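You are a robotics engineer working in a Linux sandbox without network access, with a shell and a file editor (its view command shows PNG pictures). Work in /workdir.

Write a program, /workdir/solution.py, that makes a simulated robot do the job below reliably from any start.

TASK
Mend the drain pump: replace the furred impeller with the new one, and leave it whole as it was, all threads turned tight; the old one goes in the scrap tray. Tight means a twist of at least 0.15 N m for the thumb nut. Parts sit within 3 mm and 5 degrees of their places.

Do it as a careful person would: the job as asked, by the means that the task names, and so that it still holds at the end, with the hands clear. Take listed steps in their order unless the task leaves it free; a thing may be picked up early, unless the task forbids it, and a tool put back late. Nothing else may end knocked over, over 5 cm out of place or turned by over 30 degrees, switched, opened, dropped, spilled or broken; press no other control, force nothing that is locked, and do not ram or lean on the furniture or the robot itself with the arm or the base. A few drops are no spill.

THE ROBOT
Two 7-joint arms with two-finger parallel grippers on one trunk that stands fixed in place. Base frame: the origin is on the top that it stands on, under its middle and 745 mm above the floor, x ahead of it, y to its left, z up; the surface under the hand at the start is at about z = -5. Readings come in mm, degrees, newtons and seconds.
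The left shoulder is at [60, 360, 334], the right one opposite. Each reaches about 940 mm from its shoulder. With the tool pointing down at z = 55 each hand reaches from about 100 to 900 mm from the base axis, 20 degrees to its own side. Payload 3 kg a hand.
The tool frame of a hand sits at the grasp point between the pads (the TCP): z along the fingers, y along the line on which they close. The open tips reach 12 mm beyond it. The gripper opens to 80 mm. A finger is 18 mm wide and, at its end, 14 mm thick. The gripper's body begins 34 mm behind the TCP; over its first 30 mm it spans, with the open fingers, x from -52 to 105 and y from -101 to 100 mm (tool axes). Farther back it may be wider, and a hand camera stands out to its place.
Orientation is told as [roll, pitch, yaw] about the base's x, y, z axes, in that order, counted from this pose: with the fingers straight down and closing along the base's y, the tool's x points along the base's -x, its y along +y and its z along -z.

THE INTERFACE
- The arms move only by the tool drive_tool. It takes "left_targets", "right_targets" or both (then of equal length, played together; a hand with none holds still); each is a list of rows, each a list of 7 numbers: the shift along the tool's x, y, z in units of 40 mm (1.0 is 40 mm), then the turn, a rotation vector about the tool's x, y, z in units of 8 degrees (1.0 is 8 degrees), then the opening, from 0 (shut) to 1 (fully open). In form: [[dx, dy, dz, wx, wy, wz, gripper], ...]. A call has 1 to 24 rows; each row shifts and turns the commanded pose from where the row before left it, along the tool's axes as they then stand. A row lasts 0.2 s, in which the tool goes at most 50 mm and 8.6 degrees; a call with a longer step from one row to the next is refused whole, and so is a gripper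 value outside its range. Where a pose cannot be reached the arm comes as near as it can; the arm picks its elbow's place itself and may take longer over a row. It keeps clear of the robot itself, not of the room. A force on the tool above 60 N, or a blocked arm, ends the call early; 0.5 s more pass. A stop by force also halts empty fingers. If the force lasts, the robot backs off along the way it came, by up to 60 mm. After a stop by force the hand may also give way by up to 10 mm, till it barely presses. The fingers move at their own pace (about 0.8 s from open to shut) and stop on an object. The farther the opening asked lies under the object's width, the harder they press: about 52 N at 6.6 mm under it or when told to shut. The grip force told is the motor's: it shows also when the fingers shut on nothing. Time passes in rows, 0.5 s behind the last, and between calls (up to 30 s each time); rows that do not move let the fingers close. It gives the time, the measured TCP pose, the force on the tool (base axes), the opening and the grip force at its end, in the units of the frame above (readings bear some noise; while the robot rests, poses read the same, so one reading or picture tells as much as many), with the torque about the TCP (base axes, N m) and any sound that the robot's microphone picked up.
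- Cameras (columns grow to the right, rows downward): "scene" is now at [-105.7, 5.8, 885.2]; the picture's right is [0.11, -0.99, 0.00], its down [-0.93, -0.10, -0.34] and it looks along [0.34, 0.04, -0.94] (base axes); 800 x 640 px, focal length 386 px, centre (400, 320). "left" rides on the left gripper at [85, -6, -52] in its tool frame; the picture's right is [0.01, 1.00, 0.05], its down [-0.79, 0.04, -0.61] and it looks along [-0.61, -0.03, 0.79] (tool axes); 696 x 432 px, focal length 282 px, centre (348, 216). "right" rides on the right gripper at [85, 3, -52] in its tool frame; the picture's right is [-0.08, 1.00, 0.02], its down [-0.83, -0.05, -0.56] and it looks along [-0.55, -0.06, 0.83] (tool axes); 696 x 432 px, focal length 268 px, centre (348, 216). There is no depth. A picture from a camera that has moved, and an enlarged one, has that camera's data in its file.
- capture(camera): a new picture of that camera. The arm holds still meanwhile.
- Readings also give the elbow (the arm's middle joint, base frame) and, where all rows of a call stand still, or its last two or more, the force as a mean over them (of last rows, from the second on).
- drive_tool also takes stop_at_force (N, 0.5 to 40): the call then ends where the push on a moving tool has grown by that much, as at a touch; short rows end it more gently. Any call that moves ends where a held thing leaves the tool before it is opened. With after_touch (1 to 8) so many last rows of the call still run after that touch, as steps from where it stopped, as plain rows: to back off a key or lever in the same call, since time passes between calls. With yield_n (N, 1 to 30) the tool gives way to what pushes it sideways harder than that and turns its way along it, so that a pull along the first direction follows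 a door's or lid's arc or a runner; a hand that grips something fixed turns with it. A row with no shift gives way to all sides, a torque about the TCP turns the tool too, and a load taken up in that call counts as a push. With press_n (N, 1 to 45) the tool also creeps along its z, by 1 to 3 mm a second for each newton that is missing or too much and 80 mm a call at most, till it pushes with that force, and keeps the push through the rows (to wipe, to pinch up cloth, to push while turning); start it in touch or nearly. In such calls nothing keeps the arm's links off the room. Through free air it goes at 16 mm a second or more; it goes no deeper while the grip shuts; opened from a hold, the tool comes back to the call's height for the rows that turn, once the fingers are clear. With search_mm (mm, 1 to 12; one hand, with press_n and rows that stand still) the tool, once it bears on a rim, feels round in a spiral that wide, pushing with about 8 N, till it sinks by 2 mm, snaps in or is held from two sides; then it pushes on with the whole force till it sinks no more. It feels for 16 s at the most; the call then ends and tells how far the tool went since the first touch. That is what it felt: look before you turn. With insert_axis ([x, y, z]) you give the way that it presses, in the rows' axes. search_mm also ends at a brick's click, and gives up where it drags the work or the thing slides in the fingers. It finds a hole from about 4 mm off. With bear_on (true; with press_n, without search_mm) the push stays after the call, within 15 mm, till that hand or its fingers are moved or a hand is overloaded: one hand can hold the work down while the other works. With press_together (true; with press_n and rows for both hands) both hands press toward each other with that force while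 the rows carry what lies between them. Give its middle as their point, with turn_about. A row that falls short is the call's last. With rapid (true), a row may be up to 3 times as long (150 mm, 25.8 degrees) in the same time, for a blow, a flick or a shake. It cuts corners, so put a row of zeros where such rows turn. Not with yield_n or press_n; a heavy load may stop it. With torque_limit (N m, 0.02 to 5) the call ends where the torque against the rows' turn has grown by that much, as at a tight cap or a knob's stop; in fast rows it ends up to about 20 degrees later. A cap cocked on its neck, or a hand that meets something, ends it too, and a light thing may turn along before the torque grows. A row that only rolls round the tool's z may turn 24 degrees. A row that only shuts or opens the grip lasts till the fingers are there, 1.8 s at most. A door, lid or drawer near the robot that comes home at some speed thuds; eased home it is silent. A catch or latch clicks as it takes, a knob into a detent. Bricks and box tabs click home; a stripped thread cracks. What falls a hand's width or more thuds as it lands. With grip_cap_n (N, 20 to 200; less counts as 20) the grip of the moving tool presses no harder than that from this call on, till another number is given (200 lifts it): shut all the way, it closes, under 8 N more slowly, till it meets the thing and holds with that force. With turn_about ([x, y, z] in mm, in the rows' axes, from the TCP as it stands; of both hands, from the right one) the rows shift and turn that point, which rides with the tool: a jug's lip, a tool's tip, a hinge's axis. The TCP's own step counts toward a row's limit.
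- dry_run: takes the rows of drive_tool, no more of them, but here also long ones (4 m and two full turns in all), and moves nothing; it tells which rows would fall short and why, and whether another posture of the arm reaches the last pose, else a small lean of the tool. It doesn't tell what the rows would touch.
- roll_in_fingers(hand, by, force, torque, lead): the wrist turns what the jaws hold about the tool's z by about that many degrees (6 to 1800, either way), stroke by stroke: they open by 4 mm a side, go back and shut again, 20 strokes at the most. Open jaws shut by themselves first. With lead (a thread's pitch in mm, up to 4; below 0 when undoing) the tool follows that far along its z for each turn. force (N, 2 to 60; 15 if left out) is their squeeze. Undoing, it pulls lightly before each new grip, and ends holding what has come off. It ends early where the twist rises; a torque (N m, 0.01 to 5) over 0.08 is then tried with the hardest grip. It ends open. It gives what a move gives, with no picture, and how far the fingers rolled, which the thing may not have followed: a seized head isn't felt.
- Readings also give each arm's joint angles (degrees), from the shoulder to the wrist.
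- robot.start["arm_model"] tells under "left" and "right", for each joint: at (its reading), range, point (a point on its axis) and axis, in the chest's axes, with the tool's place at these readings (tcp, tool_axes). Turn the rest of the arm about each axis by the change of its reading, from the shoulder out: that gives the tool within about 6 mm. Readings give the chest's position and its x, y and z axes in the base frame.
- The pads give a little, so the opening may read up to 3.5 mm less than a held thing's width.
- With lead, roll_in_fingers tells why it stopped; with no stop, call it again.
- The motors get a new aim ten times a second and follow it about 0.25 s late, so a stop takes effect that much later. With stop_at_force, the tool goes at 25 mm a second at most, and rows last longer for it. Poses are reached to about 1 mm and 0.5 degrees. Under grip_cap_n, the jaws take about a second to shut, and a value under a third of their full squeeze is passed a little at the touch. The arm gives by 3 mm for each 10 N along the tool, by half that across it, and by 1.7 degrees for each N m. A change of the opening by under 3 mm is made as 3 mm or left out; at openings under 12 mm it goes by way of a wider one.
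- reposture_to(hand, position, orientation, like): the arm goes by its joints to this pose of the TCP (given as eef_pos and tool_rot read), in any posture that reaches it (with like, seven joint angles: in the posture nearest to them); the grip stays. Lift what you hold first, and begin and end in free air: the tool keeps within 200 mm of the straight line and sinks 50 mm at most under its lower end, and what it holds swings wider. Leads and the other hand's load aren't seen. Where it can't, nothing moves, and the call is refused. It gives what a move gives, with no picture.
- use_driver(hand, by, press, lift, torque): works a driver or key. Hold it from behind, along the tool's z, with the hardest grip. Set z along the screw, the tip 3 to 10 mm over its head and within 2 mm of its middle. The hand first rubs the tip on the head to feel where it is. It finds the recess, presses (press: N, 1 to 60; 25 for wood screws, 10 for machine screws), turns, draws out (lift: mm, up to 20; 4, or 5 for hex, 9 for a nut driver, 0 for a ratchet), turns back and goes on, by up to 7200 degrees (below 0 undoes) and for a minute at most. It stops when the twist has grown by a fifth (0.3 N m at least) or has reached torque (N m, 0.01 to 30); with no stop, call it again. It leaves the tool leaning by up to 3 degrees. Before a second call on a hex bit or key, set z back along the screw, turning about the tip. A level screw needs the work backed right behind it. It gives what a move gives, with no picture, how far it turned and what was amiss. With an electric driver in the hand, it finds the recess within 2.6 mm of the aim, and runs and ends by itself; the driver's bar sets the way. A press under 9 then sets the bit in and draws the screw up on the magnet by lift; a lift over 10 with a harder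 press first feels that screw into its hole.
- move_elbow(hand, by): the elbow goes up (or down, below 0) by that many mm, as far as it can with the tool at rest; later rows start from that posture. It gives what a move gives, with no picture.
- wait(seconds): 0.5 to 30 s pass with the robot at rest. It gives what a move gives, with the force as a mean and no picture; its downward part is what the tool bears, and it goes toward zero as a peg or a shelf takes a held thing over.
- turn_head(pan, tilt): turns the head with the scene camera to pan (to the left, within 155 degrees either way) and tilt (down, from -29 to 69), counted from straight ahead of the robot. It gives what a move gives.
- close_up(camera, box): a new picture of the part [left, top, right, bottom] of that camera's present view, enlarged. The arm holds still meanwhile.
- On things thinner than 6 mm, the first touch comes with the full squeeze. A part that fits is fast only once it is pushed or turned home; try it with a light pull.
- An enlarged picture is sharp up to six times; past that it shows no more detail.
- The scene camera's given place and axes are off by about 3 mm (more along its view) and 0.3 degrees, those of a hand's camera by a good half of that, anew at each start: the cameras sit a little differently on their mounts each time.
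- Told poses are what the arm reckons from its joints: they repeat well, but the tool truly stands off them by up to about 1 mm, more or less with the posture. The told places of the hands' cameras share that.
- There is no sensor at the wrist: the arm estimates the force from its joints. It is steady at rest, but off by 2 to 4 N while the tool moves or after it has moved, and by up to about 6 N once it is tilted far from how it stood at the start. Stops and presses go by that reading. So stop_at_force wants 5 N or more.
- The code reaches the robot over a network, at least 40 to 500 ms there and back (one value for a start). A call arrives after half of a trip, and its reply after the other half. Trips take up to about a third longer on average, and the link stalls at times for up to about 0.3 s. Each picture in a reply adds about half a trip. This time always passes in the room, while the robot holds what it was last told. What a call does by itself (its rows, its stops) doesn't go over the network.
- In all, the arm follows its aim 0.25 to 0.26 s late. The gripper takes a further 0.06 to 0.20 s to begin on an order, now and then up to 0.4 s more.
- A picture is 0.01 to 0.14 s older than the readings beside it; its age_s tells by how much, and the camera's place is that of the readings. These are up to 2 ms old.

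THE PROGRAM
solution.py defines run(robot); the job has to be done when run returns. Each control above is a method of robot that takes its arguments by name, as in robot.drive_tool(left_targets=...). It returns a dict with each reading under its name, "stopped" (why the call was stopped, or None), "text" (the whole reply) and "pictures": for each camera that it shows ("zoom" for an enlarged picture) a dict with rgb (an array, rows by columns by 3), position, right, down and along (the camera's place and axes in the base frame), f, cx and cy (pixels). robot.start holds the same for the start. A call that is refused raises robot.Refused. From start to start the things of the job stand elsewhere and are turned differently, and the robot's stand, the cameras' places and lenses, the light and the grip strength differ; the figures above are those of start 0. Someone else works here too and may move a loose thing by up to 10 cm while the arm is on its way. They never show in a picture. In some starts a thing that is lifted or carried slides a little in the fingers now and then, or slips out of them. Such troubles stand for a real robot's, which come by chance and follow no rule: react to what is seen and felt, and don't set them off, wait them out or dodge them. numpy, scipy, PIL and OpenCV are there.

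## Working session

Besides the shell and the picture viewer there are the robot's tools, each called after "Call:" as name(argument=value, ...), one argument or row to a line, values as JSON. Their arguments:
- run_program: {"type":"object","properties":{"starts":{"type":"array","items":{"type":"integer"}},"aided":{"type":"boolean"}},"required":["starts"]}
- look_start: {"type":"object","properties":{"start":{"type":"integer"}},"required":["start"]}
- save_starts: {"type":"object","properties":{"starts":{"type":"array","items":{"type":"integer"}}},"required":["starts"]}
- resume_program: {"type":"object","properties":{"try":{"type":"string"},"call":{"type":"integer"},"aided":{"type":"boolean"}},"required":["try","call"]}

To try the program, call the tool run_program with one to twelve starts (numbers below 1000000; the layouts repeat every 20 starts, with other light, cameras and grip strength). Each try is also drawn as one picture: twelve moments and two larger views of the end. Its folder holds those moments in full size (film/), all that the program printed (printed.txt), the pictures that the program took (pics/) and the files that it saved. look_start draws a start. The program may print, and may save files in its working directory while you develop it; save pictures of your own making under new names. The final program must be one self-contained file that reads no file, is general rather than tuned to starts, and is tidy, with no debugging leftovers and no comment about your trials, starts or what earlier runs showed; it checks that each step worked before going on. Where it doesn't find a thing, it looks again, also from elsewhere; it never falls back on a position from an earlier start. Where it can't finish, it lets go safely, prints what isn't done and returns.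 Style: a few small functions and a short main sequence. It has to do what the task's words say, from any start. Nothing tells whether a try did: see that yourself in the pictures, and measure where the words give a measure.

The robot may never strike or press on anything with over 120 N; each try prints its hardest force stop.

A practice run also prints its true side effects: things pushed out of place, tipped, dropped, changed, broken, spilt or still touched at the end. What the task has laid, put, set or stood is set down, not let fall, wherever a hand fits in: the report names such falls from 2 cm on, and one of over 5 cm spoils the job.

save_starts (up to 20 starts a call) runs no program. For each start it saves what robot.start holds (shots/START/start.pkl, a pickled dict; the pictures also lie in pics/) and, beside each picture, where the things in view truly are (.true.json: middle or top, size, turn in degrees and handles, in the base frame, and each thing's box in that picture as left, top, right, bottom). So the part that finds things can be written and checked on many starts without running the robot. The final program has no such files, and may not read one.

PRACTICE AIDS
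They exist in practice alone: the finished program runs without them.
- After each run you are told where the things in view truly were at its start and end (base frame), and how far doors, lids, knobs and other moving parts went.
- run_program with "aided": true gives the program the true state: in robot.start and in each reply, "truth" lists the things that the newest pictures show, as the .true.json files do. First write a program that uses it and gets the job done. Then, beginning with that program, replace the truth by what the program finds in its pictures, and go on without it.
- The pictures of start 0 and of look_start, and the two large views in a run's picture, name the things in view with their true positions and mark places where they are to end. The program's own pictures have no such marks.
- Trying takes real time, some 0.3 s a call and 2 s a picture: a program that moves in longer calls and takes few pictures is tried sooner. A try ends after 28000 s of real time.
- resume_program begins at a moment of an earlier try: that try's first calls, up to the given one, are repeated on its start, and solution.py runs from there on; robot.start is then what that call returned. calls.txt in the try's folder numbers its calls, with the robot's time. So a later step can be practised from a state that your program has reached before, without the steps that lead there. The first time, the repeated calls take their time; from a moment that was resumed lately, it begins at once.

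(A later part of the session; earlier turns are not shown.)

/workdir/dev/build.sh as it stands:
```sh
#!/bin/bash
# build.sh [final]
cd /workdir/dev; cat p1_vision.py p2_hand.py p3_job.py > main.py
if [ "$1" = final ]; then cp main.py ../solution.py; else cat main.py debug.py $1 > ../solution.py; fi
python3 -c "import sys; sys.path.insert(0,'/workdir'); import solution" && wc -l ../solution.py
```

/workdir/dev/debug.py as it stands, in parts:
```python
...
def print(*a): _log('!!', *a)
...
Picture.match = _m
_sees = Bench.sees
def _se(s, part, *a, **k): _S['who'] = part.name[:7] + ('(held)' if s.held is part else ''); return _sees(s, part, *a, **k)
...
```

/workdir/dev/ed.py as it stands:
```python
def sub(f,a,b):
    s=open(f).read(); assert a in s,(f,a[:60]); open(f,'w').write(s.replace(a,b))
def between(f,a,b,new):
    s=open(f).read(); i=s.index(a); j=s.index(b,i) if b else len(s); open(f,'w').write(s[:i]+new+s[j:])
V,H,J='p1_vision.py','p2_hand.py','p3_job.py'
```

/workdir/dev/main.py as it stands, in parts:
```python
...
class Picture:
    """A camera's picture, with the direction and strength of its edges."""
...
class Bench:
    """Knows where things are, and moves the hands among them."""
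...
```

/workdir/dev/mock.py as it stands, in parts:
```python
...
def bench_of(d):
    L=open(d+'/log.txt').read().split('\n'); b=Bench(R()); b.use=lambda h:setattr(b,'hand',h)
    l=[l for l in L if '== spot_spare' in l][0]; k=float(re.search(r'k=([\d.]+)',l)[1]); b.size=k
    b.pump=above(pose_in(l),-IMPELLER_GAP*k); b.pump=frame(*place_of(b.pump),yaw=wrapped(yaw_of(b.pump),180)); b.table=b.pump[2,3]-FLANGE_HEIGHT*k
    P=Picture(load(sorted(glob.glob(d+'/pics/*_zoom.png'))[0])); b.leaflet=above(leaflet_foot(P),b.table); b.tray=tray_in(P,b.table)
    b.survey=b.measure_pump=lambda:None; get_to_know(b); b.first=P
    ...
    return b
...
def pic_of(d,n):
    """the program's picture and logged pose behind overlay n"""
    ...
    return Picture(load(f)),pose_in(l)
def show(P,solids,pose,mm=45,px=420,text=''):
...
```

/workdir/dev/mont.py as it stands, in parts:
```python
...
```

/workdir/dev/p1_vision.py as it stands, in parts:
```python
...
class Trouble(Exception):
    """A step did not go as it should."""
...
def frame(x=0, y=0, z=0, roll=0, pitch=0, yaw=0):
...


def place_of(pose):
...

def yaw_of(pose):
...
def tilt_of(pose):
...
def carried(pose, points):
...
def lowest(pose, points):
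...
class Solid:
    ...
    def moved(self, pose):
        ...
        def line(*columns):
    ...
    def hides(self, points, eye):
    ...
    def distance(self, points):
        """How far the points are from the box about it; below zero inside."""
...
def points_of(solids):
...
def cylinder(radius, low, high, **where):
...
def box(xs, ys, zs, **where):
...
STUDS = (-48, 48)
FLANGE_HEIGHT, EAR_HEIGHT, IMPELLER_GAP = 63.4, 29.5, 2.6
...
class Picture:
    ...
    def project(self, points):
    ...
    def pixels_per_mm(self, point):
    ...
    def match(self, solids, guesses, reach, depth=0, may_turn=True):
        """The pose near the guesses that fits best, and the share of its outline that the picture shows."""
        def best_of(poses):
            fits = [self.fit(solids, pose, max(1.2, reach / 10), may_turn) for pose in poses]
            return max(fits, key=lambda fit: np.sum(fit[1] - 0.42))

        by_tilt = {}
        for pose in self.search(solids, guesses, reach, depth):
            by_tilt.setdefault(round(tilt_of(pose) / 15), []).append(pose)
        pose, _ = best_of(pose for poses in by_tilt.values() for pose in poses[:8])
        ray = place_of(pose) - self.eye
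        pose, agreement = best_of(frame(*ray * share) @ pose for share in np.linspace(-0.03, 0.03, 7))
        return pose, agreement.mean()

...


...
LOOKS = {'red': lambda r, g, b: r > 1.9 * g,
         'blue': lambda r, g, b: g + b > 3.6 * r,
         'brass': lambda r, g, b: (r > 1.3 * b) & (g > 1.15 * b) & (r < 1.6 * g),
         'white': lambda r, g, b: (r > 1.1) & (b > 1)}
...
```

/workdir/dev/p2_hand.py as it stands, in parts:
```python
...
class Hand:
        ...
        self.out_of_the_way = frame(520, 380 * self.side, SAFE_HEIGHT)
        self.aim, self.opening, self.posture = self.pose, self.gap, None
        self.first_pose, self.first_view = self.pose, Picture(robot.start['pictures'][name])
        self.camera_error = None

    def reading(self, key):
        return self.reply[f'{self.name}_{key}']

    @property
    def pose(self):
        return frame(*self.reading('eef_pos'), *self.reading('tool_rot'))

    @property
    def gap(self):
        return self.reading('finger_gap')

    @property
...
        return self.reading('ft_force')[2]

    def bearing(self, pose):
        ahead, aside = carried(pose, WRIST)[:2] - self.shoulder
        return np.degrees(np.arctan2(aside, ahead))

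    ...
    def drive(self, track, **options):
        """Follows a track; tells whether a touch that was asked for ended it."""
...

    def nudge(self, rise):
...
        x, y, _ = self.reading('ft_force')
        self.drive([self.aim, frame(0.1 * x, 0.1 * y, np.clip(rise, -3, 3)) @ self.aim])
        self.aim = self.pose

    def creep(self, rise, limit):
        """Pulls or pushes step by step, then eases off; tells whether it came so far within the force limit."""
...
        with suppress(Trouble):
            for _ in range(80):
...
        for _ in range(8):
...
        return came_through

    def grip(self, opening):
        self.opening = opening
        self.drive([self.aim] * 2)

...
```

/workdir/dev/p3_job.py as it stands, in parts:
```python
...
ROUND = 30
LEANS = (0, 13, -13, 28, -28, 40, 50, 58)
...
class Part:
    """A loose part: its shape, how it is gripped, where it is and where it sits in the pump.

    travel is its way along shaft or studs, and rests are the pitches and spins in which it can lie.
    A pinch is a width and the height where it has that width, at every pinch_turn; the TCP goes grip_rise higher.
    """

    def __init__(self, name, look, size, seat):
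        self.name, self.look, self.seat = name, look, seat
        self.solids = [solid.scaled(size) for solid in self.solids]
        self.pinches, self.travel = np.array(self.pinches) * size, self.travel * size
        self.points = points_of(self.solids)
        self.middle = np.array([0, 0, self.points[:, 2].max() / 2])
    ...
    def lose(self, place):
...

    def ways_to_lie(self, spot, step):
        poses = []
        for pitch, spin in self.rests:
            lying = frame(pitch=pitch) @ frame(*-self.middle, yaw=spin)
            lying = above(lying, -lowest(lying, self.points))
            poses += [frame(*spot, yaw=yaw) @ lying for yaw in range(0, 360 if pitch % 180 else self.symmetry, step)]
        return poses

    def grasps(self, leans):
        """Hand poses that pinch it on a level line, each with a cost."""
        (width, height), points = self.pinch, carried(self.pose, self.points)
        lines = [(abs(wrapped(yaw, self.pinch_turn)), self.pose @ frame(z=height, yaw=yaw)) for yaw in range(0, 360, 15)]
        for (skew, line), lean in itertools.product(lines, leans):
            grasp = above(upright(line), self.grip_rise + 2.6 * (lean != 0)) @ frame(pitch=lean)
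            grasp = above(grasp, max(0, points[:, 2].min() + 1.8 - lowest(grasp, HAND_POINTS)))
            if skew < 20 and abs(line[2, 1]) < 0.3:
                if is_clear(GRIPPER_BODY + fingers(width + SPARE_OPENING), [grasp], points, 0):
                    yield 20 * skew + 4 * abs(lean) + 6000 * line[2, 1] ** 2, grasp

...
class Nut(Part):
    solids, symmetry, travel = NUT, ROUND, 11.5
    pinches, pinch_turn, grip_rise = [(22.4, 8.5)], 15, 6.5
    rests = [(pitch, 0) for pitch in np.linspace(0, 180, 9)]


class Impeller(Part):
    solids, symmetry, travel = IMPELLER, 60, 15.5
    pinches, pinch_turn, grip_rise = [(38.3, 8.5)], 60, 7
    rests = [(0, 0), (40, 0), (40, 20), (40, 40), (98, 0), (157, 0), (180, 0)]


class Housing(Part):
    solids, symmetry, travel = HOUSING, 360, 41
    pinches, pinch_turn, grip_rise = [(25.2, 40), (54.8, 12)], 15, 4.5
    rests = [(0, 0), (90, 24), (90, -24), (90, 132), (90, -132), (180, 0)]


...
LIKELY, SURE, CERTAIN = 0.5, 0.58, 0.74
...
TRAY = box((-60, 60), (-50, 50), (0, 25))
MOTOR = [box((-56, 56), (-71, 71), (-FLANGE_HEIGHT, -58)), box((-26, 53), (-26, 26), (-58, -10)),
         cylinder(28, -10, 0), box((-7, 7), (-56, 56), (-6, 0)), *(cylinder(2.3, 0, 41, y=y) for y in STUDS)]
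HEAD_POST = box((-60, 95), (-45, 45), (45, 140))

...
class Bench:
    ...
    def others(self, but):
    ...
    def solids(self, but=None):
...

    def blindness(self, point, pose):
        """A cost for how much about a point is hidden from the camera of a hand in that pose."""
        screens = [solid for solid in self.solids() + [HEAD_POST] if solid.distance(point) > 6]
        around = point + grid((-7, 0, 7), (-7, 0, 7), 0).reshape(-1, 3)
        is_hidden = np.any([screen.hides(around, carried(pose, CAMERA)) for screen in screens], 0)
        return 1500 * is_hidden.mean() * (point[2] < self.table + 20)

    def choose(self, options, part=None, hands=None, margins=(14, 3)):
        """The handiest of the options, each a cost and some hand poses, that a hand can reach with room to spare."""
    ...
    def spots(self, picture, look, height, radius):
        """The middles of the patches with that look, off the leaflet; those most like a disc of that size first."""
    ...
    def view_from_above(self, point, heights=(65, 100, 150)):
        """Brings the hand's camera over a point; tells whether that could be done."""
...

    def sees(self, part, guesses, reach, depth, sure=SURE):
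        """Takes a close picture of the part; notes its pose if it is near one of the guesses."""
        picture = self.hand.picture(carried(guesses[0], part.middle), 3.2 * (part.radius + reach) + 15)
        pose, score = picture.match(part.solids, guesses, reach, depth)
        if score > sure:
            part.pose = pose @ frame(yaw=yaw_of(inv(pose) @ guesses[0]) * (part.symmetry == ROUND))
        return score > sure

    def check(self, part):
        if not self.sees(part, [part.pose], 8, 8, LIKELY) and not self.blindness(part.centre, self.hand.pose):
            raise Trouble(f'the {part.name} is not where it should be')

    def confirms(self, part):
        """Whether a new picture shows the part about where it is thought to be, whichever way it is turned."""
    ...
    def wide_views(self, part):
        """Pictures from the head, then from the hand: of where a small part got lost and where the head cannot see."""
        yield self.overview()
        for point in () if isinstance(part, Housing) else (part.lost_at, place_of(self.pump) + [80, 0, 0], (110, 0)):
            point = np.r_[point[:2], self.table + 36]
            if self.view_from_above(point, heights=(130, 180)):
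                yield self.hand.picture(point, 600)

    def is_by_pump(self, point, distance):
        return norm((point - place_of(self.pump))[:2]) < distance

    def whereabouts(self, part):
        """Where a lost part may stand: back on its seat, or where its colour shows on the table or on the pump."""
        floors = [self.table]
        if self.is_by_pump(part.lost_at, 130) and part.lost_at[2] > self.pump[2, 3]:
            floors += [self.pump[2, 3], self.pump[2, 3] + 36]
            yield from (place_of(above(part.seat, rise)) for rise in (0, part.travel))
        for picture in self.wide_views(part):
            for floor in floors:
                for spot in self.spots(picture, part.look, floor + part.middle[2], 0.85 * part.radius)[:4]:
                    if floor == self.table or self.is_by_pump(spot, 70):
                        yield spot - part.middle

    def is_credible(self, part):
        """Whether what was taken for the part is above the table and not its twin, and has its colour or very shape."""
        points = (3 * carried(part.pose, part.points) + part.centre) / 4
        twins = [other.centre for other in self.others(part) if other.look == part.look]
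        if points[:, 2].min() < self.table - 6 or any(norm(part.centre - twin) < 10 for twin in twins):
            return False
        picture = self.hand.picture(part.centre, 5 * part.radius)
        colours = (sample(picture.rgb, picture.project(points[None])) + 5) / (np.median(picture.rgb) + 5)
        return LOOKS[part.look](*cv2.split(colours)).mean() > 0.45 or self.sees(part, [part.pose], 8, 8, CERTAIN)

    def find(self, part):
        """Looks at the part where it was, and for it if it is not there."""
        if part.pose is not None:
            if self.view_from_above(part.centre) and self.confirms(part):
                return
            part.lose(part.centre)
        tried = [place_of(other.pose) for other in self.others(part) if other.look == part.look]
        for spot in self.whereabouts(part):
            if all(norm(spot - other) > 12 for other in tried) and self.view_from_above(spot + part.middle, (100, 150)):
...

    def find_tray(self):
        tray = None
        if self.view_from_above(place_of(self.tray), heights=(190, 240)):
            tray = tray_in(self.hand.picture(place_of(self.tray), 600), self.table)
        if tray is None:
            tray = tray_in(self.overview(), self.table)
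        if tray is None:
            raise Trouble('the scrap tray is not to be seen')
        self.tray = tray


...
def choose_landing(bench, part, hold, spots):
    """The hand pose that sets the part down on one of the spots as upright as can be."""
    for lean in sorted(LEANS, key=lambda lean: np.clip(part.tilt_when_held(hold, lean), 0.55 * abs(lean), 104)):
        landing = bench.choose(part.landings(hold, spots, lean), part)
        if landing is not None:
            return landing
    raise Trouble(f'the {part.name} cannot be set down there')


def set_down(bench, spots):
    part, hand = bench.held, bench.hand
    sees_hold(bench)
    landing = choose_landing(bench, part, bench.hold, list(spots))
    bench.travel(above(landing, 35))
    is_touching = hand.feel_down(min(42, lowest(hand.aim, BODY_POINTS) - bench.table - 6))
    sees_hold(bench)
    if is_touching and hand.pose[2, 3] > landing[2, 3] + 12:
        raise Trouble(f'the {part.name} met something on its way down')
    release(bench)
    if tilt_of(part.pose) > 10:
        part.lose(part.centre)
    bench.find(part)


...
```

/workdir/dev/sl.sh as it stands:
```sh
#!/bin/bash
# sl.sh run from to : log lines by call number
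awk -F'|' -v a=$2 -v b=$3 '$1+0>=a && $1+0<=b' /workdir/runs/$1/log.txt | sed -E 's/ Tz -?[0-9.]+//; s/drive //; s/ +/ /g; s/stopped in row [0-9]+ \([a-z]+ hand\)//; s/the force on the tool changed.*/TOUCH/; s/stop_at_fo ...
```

```bash
cd /workdir/dev; cat > /tmp/e.py <<'E'
from ed import *
between(H,'    def nudge(','    def grip(','''    def nudge(self, rise):
        """A small step up or down that gives way sideways."""
        x, y, _ = self.reading('ft_force')
        self.drive([self.aim, frame(0.1 * x, 0.1 * y, np.clip(rise, -3, 3)) @ self.aim])
        self.aim = self.pose

    def creep(self, rise, limit):
        """Pulls or pushes step by step, then eases off; tells whether it came so far within the force limit."""
        goal, way, force = self.pose[2, 3] + rise, np.sign(rise), 0
        with suppress(Trouble):
            for _ in range(80):
                if force < limit and (goal - self.pose[2, 3]) * way > 0:
                    self.nudge(way * max(1, 0.25 * (limit - force)))
                    force = abs(self.upward_force)
        came_through = (goal - self.pose[2, 3]) * way <= 0
        for _ in range(8):
            if self.upward_force * way < -6:
                self.nudge(0.3 * self.upward_force)
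        return came_through

''')
sub(H,'''    def bearing(self''','''    @property
    def upward_force(self):
        return self.reading('ft_force')[2]

    def bearing(self''')
sub(J,'bench.table - 2))','bench.table - 6))')
sub(J,'0.55 * abs(lean), 110)','0.55 * abs(lean), 104)')
sub(V,'''        return pose, agreement.mean()
''','''        return pose, agreement.mean()

    def contrast(self, look, solids, pose):
        """The share of a shape's silhouette that has that look, less the share of its surroundings."""
        inside = np.zeros(self.rgb.shape[:2], 'u1')
        for solid in solids:
            cv2.fillConvexPoly(inside, cv2.convexHull(self.project(points_of([solid.moved(pose)])).astype('i4')), 1)
        around = cv2.dilate(inside, None, iterations=int(5 * self.pixels_per_mm(place_of(pose))) + 1) - inside
        has_look = LOOKS[look](*cv2.split((self.rgb + 5) / (np.median(self.rgb) + 5))).astype('f4')
        return cv2.mean(has_look, inside)[0] - cv2.mean(has_look, around)[0]
''')
E
PYTHONPATH=. python3 /tmp/e.py; ./build.sh; grep -c contrast p1_vision.py
last(){ grep "DROP" ../runs/035_start$1/log.txt | tail -1 | cut -d'|' -f1; }; for s in 22 23 31 35 29; do echo --- $s; n=$(last $s); ./sl.sh 035_start$s $n $((n+62)) | grep -E ' m[0-9]+ hous' | sed -E 's/\.[0-9]( |\])/\1/g; s/ housing//; s/^[^ ]* //; s/ d\[[^]]*\]//' | head -7; done
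```

```text
1200 ../solution.py
1
--- 22
m135 0.56 [287 19 110]y-175.7t90 TRUE new imp[336 48 68]t0
m136 0.53 [286 23 124]y-175.9t90 TRUE new imp[336 48 68]t0
m137 0.28 [383 20 47]y148.0t90 TRUE new imp[336 48 68]t0
m138 0.33 [348 82 36]y-50.3t86 TRUE new imp[336 48 68]t0
m139 0.32 [395 80 38]y-171.2t94 TRUE pump ho[340 115 72]t55
m140 0.47 [391 28 24]y-167.8t82 TRUE new imp[336 48 68]t0
m141 0.27 [335 108 77]y132.5t88 TRUE pump ho[340 115 72]t55
--- 23
m41 0.30 [201 23 107]y170.4t93 TRUE furred [249 42 67]t0
m42 0.44 [199 17 126]y178.9t94 TRUE furred [249 42 67]t0
m43 0.44 [274 51 26]y-5.3t87 TRUE furred [249 42 67]t0
m44 0.53 [260 -39 29]y-83.8t82 TRUE furred [249 42 67]t0
m45 0.24 [245 48 99]y141.9t94 TRUE furred [249 42 67]t0
m46 0.36 [202 20 115]y179.5t89 TRUE furred [249 42 67]t0
m47 0.27 [262 24 92]y91.6t92 TRUE furred [249 42 67]t0
--- 31
m54 0.35 [206 -20 105]y173.2t90 TRUE furred [253 5 72]t0
m55 0.39 [205 -18 124]y176.6t92 TRUE furred [253 5 72]t0
m56 0.20 [319 44 46]y-56.8t90 TRUE pump ho[258 70 84]t55
m57 0.25 [342 4 17]y170.2t96 TRUE thumb n[371 91 0]t0
m58 0.40 [198 -6 13]y169.7t93 TRUE furred [253 5 72]t0
m59 0.31 [250 20 98]y-53.8t90 TRUE furred [253 5 72]t0
m60 0.34 [327 -25 68]y168.5t95 TRUE furred [253 5 72]t0
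--- 35
m153 0.36 [299 87 86]y-18.3t88 TRUE new imp[292 90 68]t0
m154 0.37 [295 81 105]y168.0t92 TRUE new imp[292 90 68]t0
m155 0.43 [268 133 31]y-179.0t91 TRUE pump ho[287 148 80]t29
m156 0.40 [249 -87 32]y-167.7t88 TRUE furred [199 -93 4]t0
m157 0.42 [349 64 4]y-14.1t82 TRUE new imp[292 90 68]t0
m158 0.60 [234 72 -1]y-12.0t81 TRUE new imp[292 90 68]t0
m159 0.60 [233 75 7]y148.3t81 TRUE new imp[292 90 68]t0
--- 29
m40 0.37 [261 92 106]y177.4t87 TRUE furred [311 117 71]t0
m41 0.58 [260 92 126]y-178.5t91 TRUE furred [311 117 71]t0
m42 0.37 [141 191 41]y-162.7t94 TRUE pump ho[168 212 14]t140
m43 0.46 [367 89 18]y164.3t80 TRUE furred [311 117 71]t0
m44 0.26 [302 159 26]y-53.1t87 TRUE furred [311 117 71]t0
m45 0.54 [256 96 20]y-179.4t88 TRUE furred [311 117 71]t0
m46 0.23 [292 93 94]y178.9t87 TRUE furred [311 117 71]t0
```

```bash
cd /workdir/dev; cat > t17.py <<'E'
from mock import *
import time
cases=[(22,141,1),(22,139,1),(23,45,1),(23,41,1),(31,54,1),(31,56,1),(35,155,1),(29,42,0)][int(sys.argv[1])::2]
ims=[]
for s,n,side in cases:
    d=f'/workdir/runs/035_start{s}'; b=bench_of(d); h=b.parts[2]; P,p=pic_of(d,n)
    h.rests=[(0,0),(180,0)]+[(p,sp) for p in (27,55,90,138) for sp in range(15,360,30)]
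    spot=carried(h.seat,np.array([0,h.radius,0])) if side else np.array([163,218,b.table]); t=time.time()
    q,sc=P.match(h.solids,h.ways_to_lie(spot,12),30,12)
    print(s,n,f'{sc:.2f} t{tilt_of(q):.0f} c{P.contrast("white",h.solids,q):.2f}',carried(q,h.middle).round(),round(time.time()-t),flush=True)
    cv2.imwrite(f'/workdir/tmp/h{s}_{n}.jpg',show(P,h.solids,q,200,400,f'{sc:.2f}')[...,::-1])
E
rm -f ../tmp/h*_*.jpg; export OMP_NUM_THREADS=1; python3 t17.py 0 & python3 t17.py 1; wait; python3 mont.py /workdir/tmp/a.jpg 4 340 ../tmp/h*_*.jpg
```

```text
22 139 0.09 t57 c0.06 [356.  87.  98.] 53
22 141 0.74 t55 c0.86 [343. 101.  82.] 55
23 41 0.80 t55 c0.45 [241.  97.  77.] 51
23 45 0.73 t55 c0.52 [244.  99.  77.] 51
31 56 0.52 t143 c0.11 [290.  36.  86.] 52
31 54 0.38 t57 c0.29 [248.  70.  98.] 52
29 42 0.77 t140 c0.72 [165. 201.  22.] 53
35 155 0.85 t29 c0.81 [300. 142.  85.] 53
```

View /workdir/tmp/a.jpg

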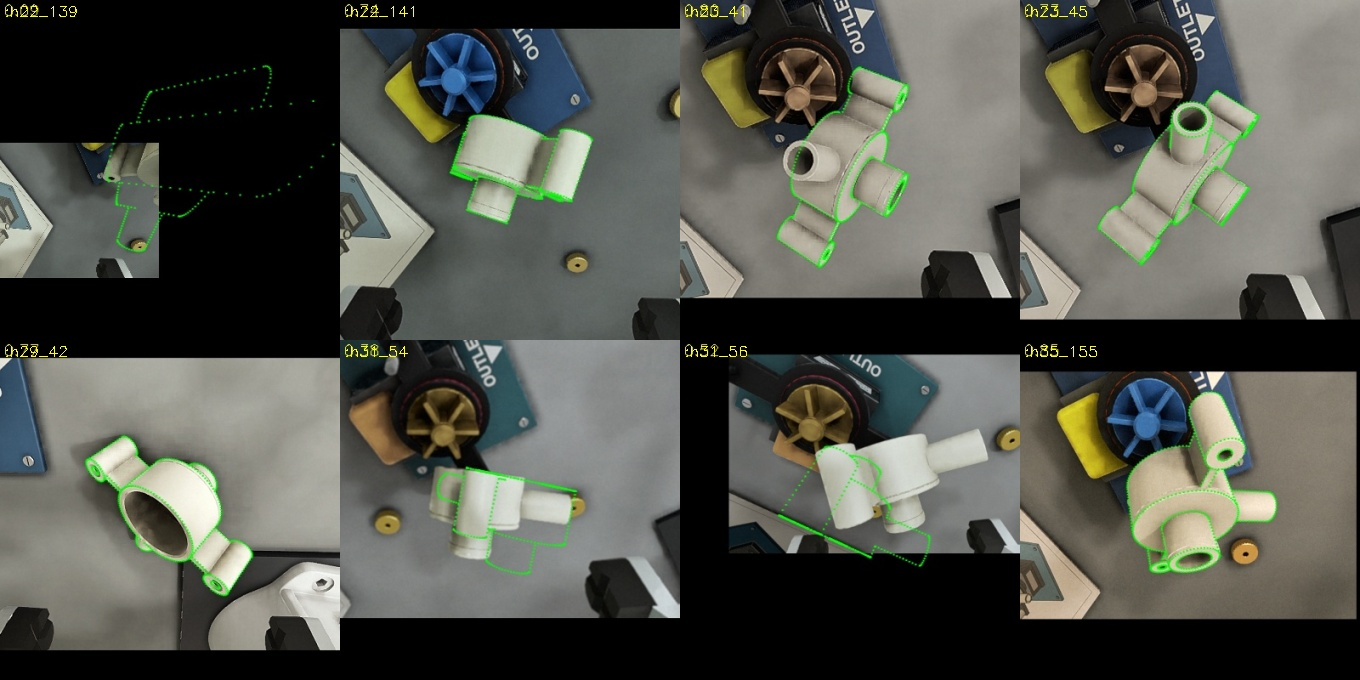

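```bash
cd /workdir/dev; cat > /tmp/e.py <<'E'
from ed import *
sub(J,"[(25.2, 40), (54.8, 12)], 15, 4.5","[(25.2, 44.5), (54.8, 8)], 15, 0")
sub(J,"rests = [(0, 0), (90, 24), (90, -24), (90, 132), (90, -132), (180, 0)]","rests = [(0, 0), (180, 0), *itertools.product((27, 55, 90, 138), range(15, 360, 30))]")
sub(J,"rests = [(0, 0), (40, 0), (40, 20), (40, 40), (98, 0), (157, 0), (180, 0)]","rests = [(0, 0), (180, 0), *itertools.product((22, 45, 70, 98, 128, 157), (0, 20, 40))]")
sub(J,"abs(line[2, 1]) < 0.3","abs(line[2, 1]) < 0.4")
between(J,'    def sees(','    def check(','''    def sees(self, part, guesses, reach, depth, sure=SURE, least_contrast=-1):
        """Takes a close picture of the part; notes its pose if edges and colour show it near one of the guesses."""
        picture = self.hand.picture(carried(guesses[0], part.middle), 3.2 * (part.radius + reach) + 15)
        pose, score = picture.match(part.solids, guesses, reach, depth)
        contrast = picture.contrast(part.look, part.solids, pose)
        is_seen = score + 0.4 * max(0, contrast - 0.6) > sure and contrast >= least_contrast
        if is_seen:
            part.pose = pose @ frame(yaw=yaw_of(inv(pose) @ guesses[0]) * (part.symmetry == ROUND))
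        return is_seen

''')
between(J,'    def is_by_pump(','    def find_tray(','''    def whereabouts(self, part):
        """Where a lost part may stand: on or beside its seat, or where its colour shows on the table."""
        if norm((part.lost_at - place_of(part.seat))[:2]) < 110 and part.lost_at[2] > self.pump[2, 3]:
            yield from (carried(part.seat, np.array(perch)) for perch in part.perches)
        for picture in self.wide_views(part):
            for spot in self.spots(picture, part.look, self.table + part.middle[2], 0.85 * part.radius)[:5]:
                if not any(screen.hides(spot[None], picture.eye)[0] for screen in self.screens(spot)):
                    yield spot - part.middle

    def is_credible(self, part):
        """Whether what was taken for the part is clear of the table, the motor and the other parts."""
        return (lowest(part.pose, part.points) > self.table - 8 and STATOR.moved(self.pump).distance(part.centre) > 4
                and all(norm(part.centre - other.centre) > 10 for other in self.others(part) if other.look == part.look))

    def find(self, part):
        """Looks at the part where it was, and for it if it is not there."""
        if part.pose is not None:
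            if self.view_from_above(part.centre) and self.confirms(part):
                return
            part.lose(part.centre)
        for spot in self.whereabouts(part):
            if self.view_from_above(spot + part.middle, (100, 150)):
                if self.sees(part, part.ways_to_lie(spot), 10 + part.radius / 3, 12, least_contrast=0.35):
                    if self.confirms(part) and self.is_credible(part):
                        return
                part.pose = None
                self.shunned += self.chosen
        raise Trouble(f'the {part.name} is not to be seen')

''')
sub(J,'def ways_to_lie(self, spot, step):','def ways_to_lie(self, spot):')
sub(J,'else self.symmetry, step)]','else self.symmetry, 10)]')
sub(J,'''    def blindness(self''','''    def screens(self, point):
        return [solid for solid in self.solids() + [HEAD_POST] if solid.distance(point) > 0 or solid.half[2] > 20]

    def blindness(self''')
sub(J,'''        screens = [solid for solid in self.solids() + [HEAD_POST] if solid.distance(point) > 6]
''','''        screens = [solid for solid in self.solids() + [HEAD_POST] if solid.distance(point) > 6]
''')
between(J,'    def screens(','    def blindness(','')
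sub(J,'''                if not any(screen.hides(spot[None], picture.eye)[0] for screen in self.screens(spot)):
''','''                in_the_air = spot + (picture.eye - spot) * 28 / (picture.eye - spot)[2]
                if not any(solid.hides(in_the_air[None], picture.eye)[0] for solid in self.solids()):
''')
sub(J,'''MOTOR = [box((-56, 56), (-71, 71), (-FLANGE_HEIGHT, -58)), box((-26, 53), (-26, 26), (-58, -10)),
         cylinder(28, -10, 0), box((-7, 7), (-56, 56), (-6, 0)), *(cylinder(2.3, 0, 41, y=y) for y in STUDS)]
''','''STATOR = box((-26, 53), (-26, 26), (-58, -10))
MOTOR = [box((-56, 56), (-71, 71), (-FLANGE_HEIGHT, -58)), STATOR, cylinder(28, -10, 0),
         box((-7, 7), (-56, 56), (-6, 0)), *(cylinder(2.3, 0, 41, y=y) for y in STUDS)]
''')
sub(J,"np.linspace(0, 180, 9)]\n","np.linspace(0, 180, 9)]\n    perches = [(0, 0, 4)]\n")
sub(J,"(0, 20, 40))]\n","(0, 20, 40))]\n    perches = [(0, 0, 6), (0, 26, 0), (0, -26, 0), (36, 0, -10)]\n")
sub(J,"range(15, 360, 30))]\n","range(15, 360, 30))]\n    perches = [(0, 0, 10), (0, 55, -15), (0, -55, -15)]\n")
sub(J,"    travel is its way along shaft or studs, and rests are the pitches and spins in which it can lie.\n","    travel is its way along shaft or studs. Rests are the pitches and spins in which it can lie after a fall,\n    perches the places about its seat where it can get caught.\n")
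sub(J,"for point in () if isinstance(part, Housing) else (part.lost_at, place_of(self.pump) + [80, 0, 0], (110, 0)):","behind = [carried(self.pump, np.array([50, y, 0])) for y in (-60, 60)]\n        for point in () if isinstance(part, Housing) else (*behind, part.lost_at, (110, 0)):")
E
PYTHONPATH=. python3 /tmp/e.py; ./build.sh; cat > t17.py <<'E'
from mock import *
import time
cases=[(22,141,1),(23,45,1),(31,54,1),(31,56,1),(35,155,1),(29,42,(163,218)),(36,141,(232,279))][int(sys.argv[1])::2]
for s,n,side in cases:
    d=f'/workdir/runs/035_start{s}'; b=bench_of(d); h=b.parts[2]; P,p=pic_of(d,n); b.parts[0].pose=b.parts[1].pose=None
    spot=carried(h.seat,np.array(h.perches[1])) if side==1 else np.array([*side,b.table]); t=time.time()
    h.pose,sc=P.match(h.solids,h.ways_to_lie(spot),30,12); q=h.pose
    o=[(c,[g]) for c,g in h.grasps(LEANS[:-1])]; g=b.choose(o,h,margins=(14,3,-3))
    print(s,n,f'{sc:.2f} t{tilt_of(q):.0f} c{P.contrast("white",h.solids,q):.2f}',carried(q,h.middle).round(),round(time.time()-t),len(o),g is not None and (b.hand.name,round(tilt_of(g)),round(tilt_of(inv(q)@g))),b.is_credible(h),flush=True)
E
export OMP_NUM_THREADS=1; python3 t17.py 0 & python3 t17.py 1; wait
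```

```text
1197 ../solution.py
23 45 0.73 t55 c0.52 [244.  99.  77.] 68 22 ('right', 0, 55) True
22 141 0.74 t55 c0.86 [343. 101.  82.] 68 15 ('right', 0, 55) True
31 54 0.72 t55 c0.70 [269.  60.  84.] 66 19 ('right', 0, 55) True
31 56 0.84 t55 c0.73 [269.  60.  84.] 68 17 ('right', 0, 55) True
29 42 0.77 t140 c0.72 [165. 201.  22.] 67 38 ('right', 0, 140) True
35 155 0.85 t29 c0.81 [300. 142.  85.] 67 35 ('right', 0, 29) True
36 141 0.72 t90 c0.68 [229. 284.  21.] 56 21 ('right', 0, 90) False
```

```bash
cd /workdir/dev; cat > /tmp/e.py <<'E'
from ed import *
between(J,'    def whereabouts(','    def find(self','''    def whereabouts(self, part):
        """Where a lost part may stand: on or beside its seat, or where its colour shows on the open table."""
        if norm((part.lost_at - place_of(part.seat))[:2]) < 110 and part.lost_at[2] > self.pump[2, 3]:
            yield from carried(part.seat, np.array(part.perches))
        for picture in self.wide_views(part):
            for spot in self.spots(picture, part.look, self.table + part.middle[2], 0.85 * part.radius)[:5]:
                over_low_things = spot + (picture.eye - spot) * 28 / (picture.eye - spot)[2]
                is_hidden = any(solid.hides(over_low_things[None], picture.eye)[0] for solid in self.solids())
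                if not is_hidden and self.is_vacant(spot):
                    yield spot - part.middle

    def is_vacant(self, point, but=None):
        """Whether the middle of a part could be there, for all the table, the motor and the other parts."""
        return (point[2] > self.table - 2 and STATOR.moved(self.pump).distance(point) > 4
                and all(norm(point - other.centre) > 10 for other in self.others(but)))

''')
sub(J,'self.is_credible(part)','self.is_vacant(part.centre, but=part)')
sub(J,'''    def is_vacant(self, point, but=None):
        """Whether the middle of a part could be there, for all the table, the motor and the other parts."""''','''    def is_vacant(self, point, part):
        """Whether the part's middle could be there: not in the table, the motor or a part that looks like it."""''')
sub(J,'for other in self.others(but)))','for other in self.others(part) if other.look == part.look))')
sub(J,'self.is_vacant(spot)','self.is_vacant(spot, part)'); sub(J,'part.centre, but=part)','part.centre, part)')
sub('debug.py',"_sees = Bench.sees","""_con = Picture.contrast
def _c(s, *a):
    c = _con(s, *a); t = open('log.txt').read(); open('log.txt', 'w').write(t[:-1] + f' c{c:.2f}\\n'); return c
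Picture.contrast = _c
_sees = Bench.sees""")
E
PYTHONPATH=. python3 /tmp/e.py; ./build.sh x_drop.py; python3 -m pyflakes main.py; awk 'length>120' main.py
```

```text
1224 ../solution.py
        lines = [(abs(wrapped(yaw, self.pinch_turn)), self.pose @ frame(z=height, yaw=yaw)) for yaw in range(0, 360, 15)]
python3.13: No module named pyflakes
```

Call:
run_program(
  starts=[37,38,39,40,41,42,43,44,45,46],
  aided=true,
)

```text
start 37: the program ran to its end; ended at 4155 s after 1844 calls; force stops 4, the hardest at 70 N; side effects: pressed on work wall north with the arm or base; picture: runs/036_start37/film.png
truly, at the start (base frame, mm): new impeller middle [150.0, 2.0, 3.0], turned 23.0 degrees; pump housing middle [191.0, 166.0, 79.0], turned -89.0 degrees; thumb nut middle [203.0, 213.0, 91.0], turned -126.0 degrees; thumb nut middle [205.0, 120.0, 90.0], turned -153.0 degrees; scrap tray top [260.0, -49.0, -3.0], turned 26.0 degrees; leaflet middle [489.0, 84.0, 119.0], turned -89.0 degrees; scrap tray middle [260.0, -49.0, 6.0], turned 26.0 degrees
truly, at the end (base frame, mm):

start 38: the program ran to its end; ended at 1251 s after 388 calls; force stops 0; side effects: none; picture: runs/036_start38/film.png
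truly, at the start (base frame, mm): new impeller middle [288.0, -66.0, 3.0], turned 20.0 degrees; pump housing middle [317.0, 138.0, 79.0], turned -86.0 degrees; thumb nut middle [327.0, 186.0, 90.0], turned -60.0 degrees; thumb nut middle [333.0, 93.0, 90.0], turned -86.0 degrees; scrap tray top [388.0, -82.0, -3.0], turned 110.0 degrees; scrap tray middle [388.0, -82.0, 6.0], turned 110.0 degrees; leaflet middle [571.0, 232.0, 134.0], turned -71.0 degrees
truly, at the end (base frame, mm): new impeller middle [280.0, -72.0, 3.0], turned 30.0 degrees; pump housing middle [317.0, 138.0, 79.0], turned -86.0 degrees; thumb nut middle [546.0, -211.0, 4.0], turned -152.0 degrees; thumb nut middle [220.0, 30.0, -1.0], turned -166.0 degrees; scrap tray top [397.0, -83.0, -3.0], turned 106.0 degrees; leaflet middle [571.0, 232.0, 134.0], turned -71.0 degrees

start 39: the program ran to its end; ended at 7285 s after 2306 calls; force stops 0; side effects: dp worn was dropped, not set down; picture: runs/036_start39/film.png
truly, at the start (base frame, mm): new impeller middle [152.0, -75.0, 3.0], turned -101.0 degrees; pump housing middle [231.0, 77.0, 80.0], turned -97.0 degrees; thumb nut middle [249.0, 123.0, 92.0], turned -148.0 degrees; thumb nut middle [238.0, 29.0, 90.0], turned -97.0 degrees; scrap tray top [282.0, -162.0, -3.0], turned -50.0 degrees; leaflet middle [503.0, 118.0, 123.0], turned -77.0 degrees; scrap tray middle [282.0, -162.0, 6.0], turned -50.0 degrees
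truly, at the end (base frame, mm): pump housing middle [230.0, 77.0, 80.0], turned -97.0 degrees; thumb nut middle [249.0, 123.0, 91.0], turned 123.0 degrees; thumb nut middle [238.0, 29.0, 91.0], turned 38.0 degrees; scrap tray top [282.0, -162.0, -3.0], turned -50.0 degrees; leaflet middle [503.0, 118.0, 123.0], turned -77.0 degrees

start 40: the program ran to its end; ended at 628 s after 248 calls; force stops 0; side effects: none; picture: runs/036_start40/film.png
truly, at the start (base frame, mm): new impeller middle [101.0, -19.0, 5.0], turned -101.0 degrees; pump housing middle [276.0, 16.0, 81.0], turned -92.0 degrees; thumb nut middle [291.0, 62.0, 91.0], turned -92.0 degrees; thumb nut middle [287.0, -31.0, 92.0], turned 112.0 degrees; scrap tray top [336.0, -116.0, -1.0], turned -8.0 degrees; leaflet middle [536.0, -71.0, 126.0], turned -88.0 degrees; scrap tray middle [336.0, -116.0, 8.0], turned -8.0 degrees
truly, at the end (base frame, mm): new impeller middle [101.0, -19.0, 5.0], turned -101.0 degrees; pump housing middle [276.0, 16.0, 81.0], turned -92.0 degrees; thumb nut middle [291.0, 62.0, 91.0], turned -92.0 degrees; thumb nut middle [286.0, 8.0, 111.0], turned -68.0 degrees; scrap tray top [336.0, -116.0, -1.0], turned -8.0 degrees

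start 41: the program ran to its end; ended at 3682 s after 1511 calls; force stops 1, the hardest at 60 N; side effects: dp nut1 on the floor; picture: runs/036_start41/film.png
truly, at the start (base frame, mm): new impeller middle [280.0, -134.0, 2.0], turned 69.0 degrees; pump housing middle [293.0, -24.0, 79.0], turned -97.0 degrees; thumb nut middle [312.0, 22.0, 90.0], turned -97.0 degrees; thumb nut middle [301.0, -73.0, 91.0], turned 28.0 degrees; scrap tray top [286.0, -319.0, -4.0], turned 28.0 degrees; leaflet middle [590.0, 10.0, 134.0], turned -101.0 degrees; scrap tray middle [286.0, -319.0, 4.0], turned 28.0 degrees
truly, at the end (base frame, mm): pump housing middle [292.0, -24.0, 79.0], turned -97.0 degrees; thumb nut middle [310.0, 120.0, -2.0], turned -179.0 degrees; thumb nut middle [-359.0, -769.0, -742.0], turned -63.0 degrees; furred impeller middle [283.0, -307.0, 6.0], turned -2.0 degrees; scrap tray top [287.0, -320.0, -4.0], turned 28.0 degrees

start 42: the program ran to its end; ended at 747 s after 239 calls; force stops 0; side effects: none; picture: runs/036_start42/film.png
truly, at the start (base frame, mm): new impeller middle [424.0, -51.0, 3.0], turned -148.0 degrees; pump housing middle [323.0, 47.0, 80.0], turned -87.0 degrees; thumb nut middle [334.0, 96.0, 92.0], turned -148.0 degrees; thumb nut middle [339.0, 1.0, 91.0], turned -87.0 degrees; scrap tray top [389.0, -142.0, -3.0], turned -41.0 degrees; leaflet middle [581.0, -50.0, 127.0], turned -86.0 degrees; scrap tray middle [389.0, -142.0, 5.0], turned -41.0 degrees
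truly, at the end (base frame, mm): new impeller middle [424.0, -51.0, 3.0], turned -148.0 degrees; pump housing middle [323.0, 47.0, 80.0], turned -87.0 degrees; thumb nut middle [334.0, 96.0, 92.0], turned -148.0 degrees; thumb nut middle [299.0, 26.0, 4.0], turned 96.0 degrees; scrap tray top [389.0, -142.0, -3.0], turned -41.0 degrees

start 43: the program ran to its end; ended at 1307 s after 501 calls; force stops 0; side effects: none; picture: runs/036_start43/film.png
truly, at the start (base frame, mm): new impeller middle [241.0, -131.0, 0.0], turned -58.0 degrees; pump housing middle [236.0, 42.0, 79.0], turned -92.0 degrees; thumb nut middle [251.0, 90.0, 91.0], turned -73.0 degrees; thumb nut middle [248.0, -7.0, 91.0], turned -118.0 degrees; scrap tray top [114.0, -139.0, -6.0], turned 143.0 degrees; leaflet middle [523.0, 51.0, 117.0], turned -88.0 degrees
truly, at the end (base frame, mm):

start 44: the program ran to its end; ended at 4406 s after 1843 calls; force stops 0; side effects: none; picture: runs/036_start44/film.png
truly, at the start (base frame, mm): new impeller middle [225.0, 28.0, 8.0], turned -161.0 degrees; pump housing middle [294.0, 103.0, 84.0], turned -84.0 degrees; thumb nut middle [302.0, 151.0, 95.0], turned -58.0 degrees; thumb nut middle [312.0, 58.0, 95.0], turned -84.0 degrees; scrap tray top [229.0, -129.0, 2.0], turned -76.0 degrees; leaflet middle [563.0, 169.0, 134.0], turned -98.0 degrees
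truly, at the end (base frame, mm): pump housing middle [294.0, 103.0, 84.0], turned -84.0 degrees; thumb nut middle [302.0, 151.0, 95.0], turned -168.0 degrees; thumb nut middle [312.0, 58.0, 95.0], turned 66.0 degrees; furred impeller middle [191.0, 120.0, 8.0], turned 180.0 degrees; scrap tray top [229.0, -130.0, 2.0], turned -77.0 degrees; leaflet middle [563.0, 169.0, 134.0], turned -98.0 degrees

start 45: the program ran to its end; ended at 636 s after 244 calls; force stops 0; side effects: dp nut1 on the floor; picture: runs/036_start45/film.png
truly, at the start (base frame, mm): new impeller middle [314.0, -238.0, 9.0], turned -142.0 degrees; pump housing middle [317.0, -33.0, 86.0], turned -96.0 degrees; thumb nut middle [335.0, 13.0, 98.0], turned 146.0 degrees; thumb nut middle [326.0, -81.0, 97.0], turned -96.0 degrees; scrap tray top [219.0, -250.0, 3.0], turned 85.0 degrees; leaflet middle [525.0, -153.0, 135.0], turned -106.0 degrees
truly, at the end (base frame, mm): new impeller middle [314.0, -238.0, 9.0], turned -142.0 degrees; pump housing middle [317.0, -32.0, 86.0], turned -96.0 degrees; thumb nut middle [335.0, 13.0, 98.0], turned 146.0 degrees; scrap tray top [219.0, -250.0, 3.0], turned 85.0 degrees; leaflet middle [525.0, -153.0, 135.0], turned -106.0 degrees

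start 46: the program ran to its end; ended at 3952 s after 1309 calls; force stops 0; side effects: none; picture: runs/036_start46/film.png
truly, at the start (base frame, mm): new impeller middle [149.0, 95.0, 1.0], turned -98.0 degrees; pump housing middle [250.0, 133.0, 77.0], turned -86.0 degrees; thumb nut middle [260.0, 180.0, 88.0], turned 8.0 degrees; thumb nut middle [267.0, 88.0, 89.0], turned 104.0 degrees; scrap tray top [262.0, -154.0, -5.0], turned -22.0 degrees; leaflet middle [582.0, 80.0, 131.0], turned -88.0 degrees
truly, at the end (base frame, mm): pump housing middle [250.0, 133.0, 77.0], turned -86.0 degrees; thumb nut middle [260.0, 180.0, 87.0], turned 164.0 degrees; thumb nut middle [267.0, 88.0, 87.0], turned 172.0 degrees; furred impeller middle [250.0, -31.0, 1.0], turned 30.0 degrees; scrap tray top [265.0, -156.0, -5.0], turned -23.0 degrees
```

```bash
cd /workdir/dev; cat > tr.sh <<'E'
#!/bin/bash
# tr.sh RUN : troubles per start, short
for d in $(ls -d /workdir/runs/$1_start* | sort -V); do echo -n "${d##*start}: "; grep -E '!!|CRASH' $d/log.txt | sed -E 's/\|[0-9]+ !!//; s/stopped in row [0-9]+ \(([lr])[a-z]+ hand\): /\1 /; s/the held thing left the tool/SLIP/; s/practice drop/D/; s/ the / /g; s/thumb //; s/lay_aside: //; s/ \(the readings.*//; s/ \(readings.*//' | awk '/Not done/{ if (nd++>1) next } {k=$0; sub(/^[0-9]+ /,"",k); if (k==p && k!="D") printf "+"; else printf "; %s", $0; p=k}'; echo; done
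E
chmod +x tr.sh; ./tr.sh 036
```

```text
37: ; 62 D; 146 D; 199 l SLIP; 399 out of reach; 722 D; 801 scrap: D; 856 scrap: r arm was blocked (hand on something outside); 903 scrap: r force on tool passed its limit at 60 N; 940 scrap: r force on tool passed its limit at 63 N; 976 scrap: r force on tool passed its limit at 70 N; 1013 scrap: r force on tool passed its limit at 69 N; 1016 Not done: scrap, furred impeller.; 1037 fit_impeller: D; 1077 fit_impeller: new impeller is not where it should be; 1191 fit_housing: r SLIP; 1226 fit_housing: D; 1326 fit_housing: l SLIP; 1387 fit_housing: r arm was blocked (hand on something outside); 1658 fit_housing: housing is not to be seen+; 1840 Not done: fit_housing, housing.
38: ; 61 D; 162 D; 223 r SLIP; 249 fingers met something by nut++; 381 nut is not to be seen; 384 Not done: lay_aside, nut.; 384 Not done: lay_aside, housing.
39: ; 61 D; 157 D; 199 r arm was blocked (hand on something outside)+; 327 r SLIP; 414 D; 456 housing is not to be seen++; 587 r arm was blocked (hand on something outside); 727 scrap: D; 821 scrap: furred impeller is not to be seen++++; 977 Not done: scrap, furred impeller.; 1045 fit_impeller: D; 1287 fit_housing: D; 1346 fit_housing: housing is not to be seen++; 1512 fit_housing: r arm was blocked (hand on something outside); 1735 fit_nut: D; 1780 fit_nut: r SLIP; 1826 fit_nut: l SLIP; 2098 fit_nut: D; 2155 fit_nut: r arm was blocked (hand on something outside); 2184 fit_nut: hand met something on its way
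40: ; 61 D; 99 nut is not to be seen++++; 243 Not done: lay_aside, nut.+
41: ; 58 D; 267 nut does not stand upright; 405 D; 489 D; 616 scrap: D; 687 scrap: l arm was blocked+; 729 scrap: furred impeller is not where it should be; 812 fit_impeller: D; 934 fit_impeller: l arm was blocked (hand on something outside); 1106 fit_housing: D; 1191 fit_nut: D; 1237 fit_nut: nut is not to be seen++++; 1506 Not done: fit_nut, nut.+
42: ; 61 D; 107 fingers met something by nut++++; 234 Not done: lay_aside, nut.+
43: ; 59 D; 147 D; 213 r arm was blocked; 359 r SLIP; 394 l SLIP; 436 r arm was blocked (hand on something outside); 494 r SLIP; 497 Not done: lay_aside, nut.; 497 Not done: lay_aside, housing.
44: ; 61 D; 139 D; 220 r SLIP; 307 D; 395 scrap: D; 546 scrap: furred impeller cannot be taken squarely++; 810 scrap: r SLIP; 963 scrap: furred impeller cannot be taken squarely; 966 Not done: scrap, furred impeller.; 1002 fit_impeller: D; 1057 fit_impeller: it found no way there; nothing moved; 1341 fit_housing: D; 1426 fit_nut: D+
45: ; 62 D; 95 nut is not to be seen++++; 240 Not done: lay_aside, nut.+
46: ; 56 r SLIP; 148 D; 245 D; 416 scrap: D; 488 scrap: furred impeller cannot be set down there++++; 531 Not done: scrap, furred impeller.; 553 fit_impeller: D; 854 fit_housing: D; 910 fit_housing: housing is not to be seen; 1067 fit_nut: D+; 1239 fit_nut: r SLIP
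```

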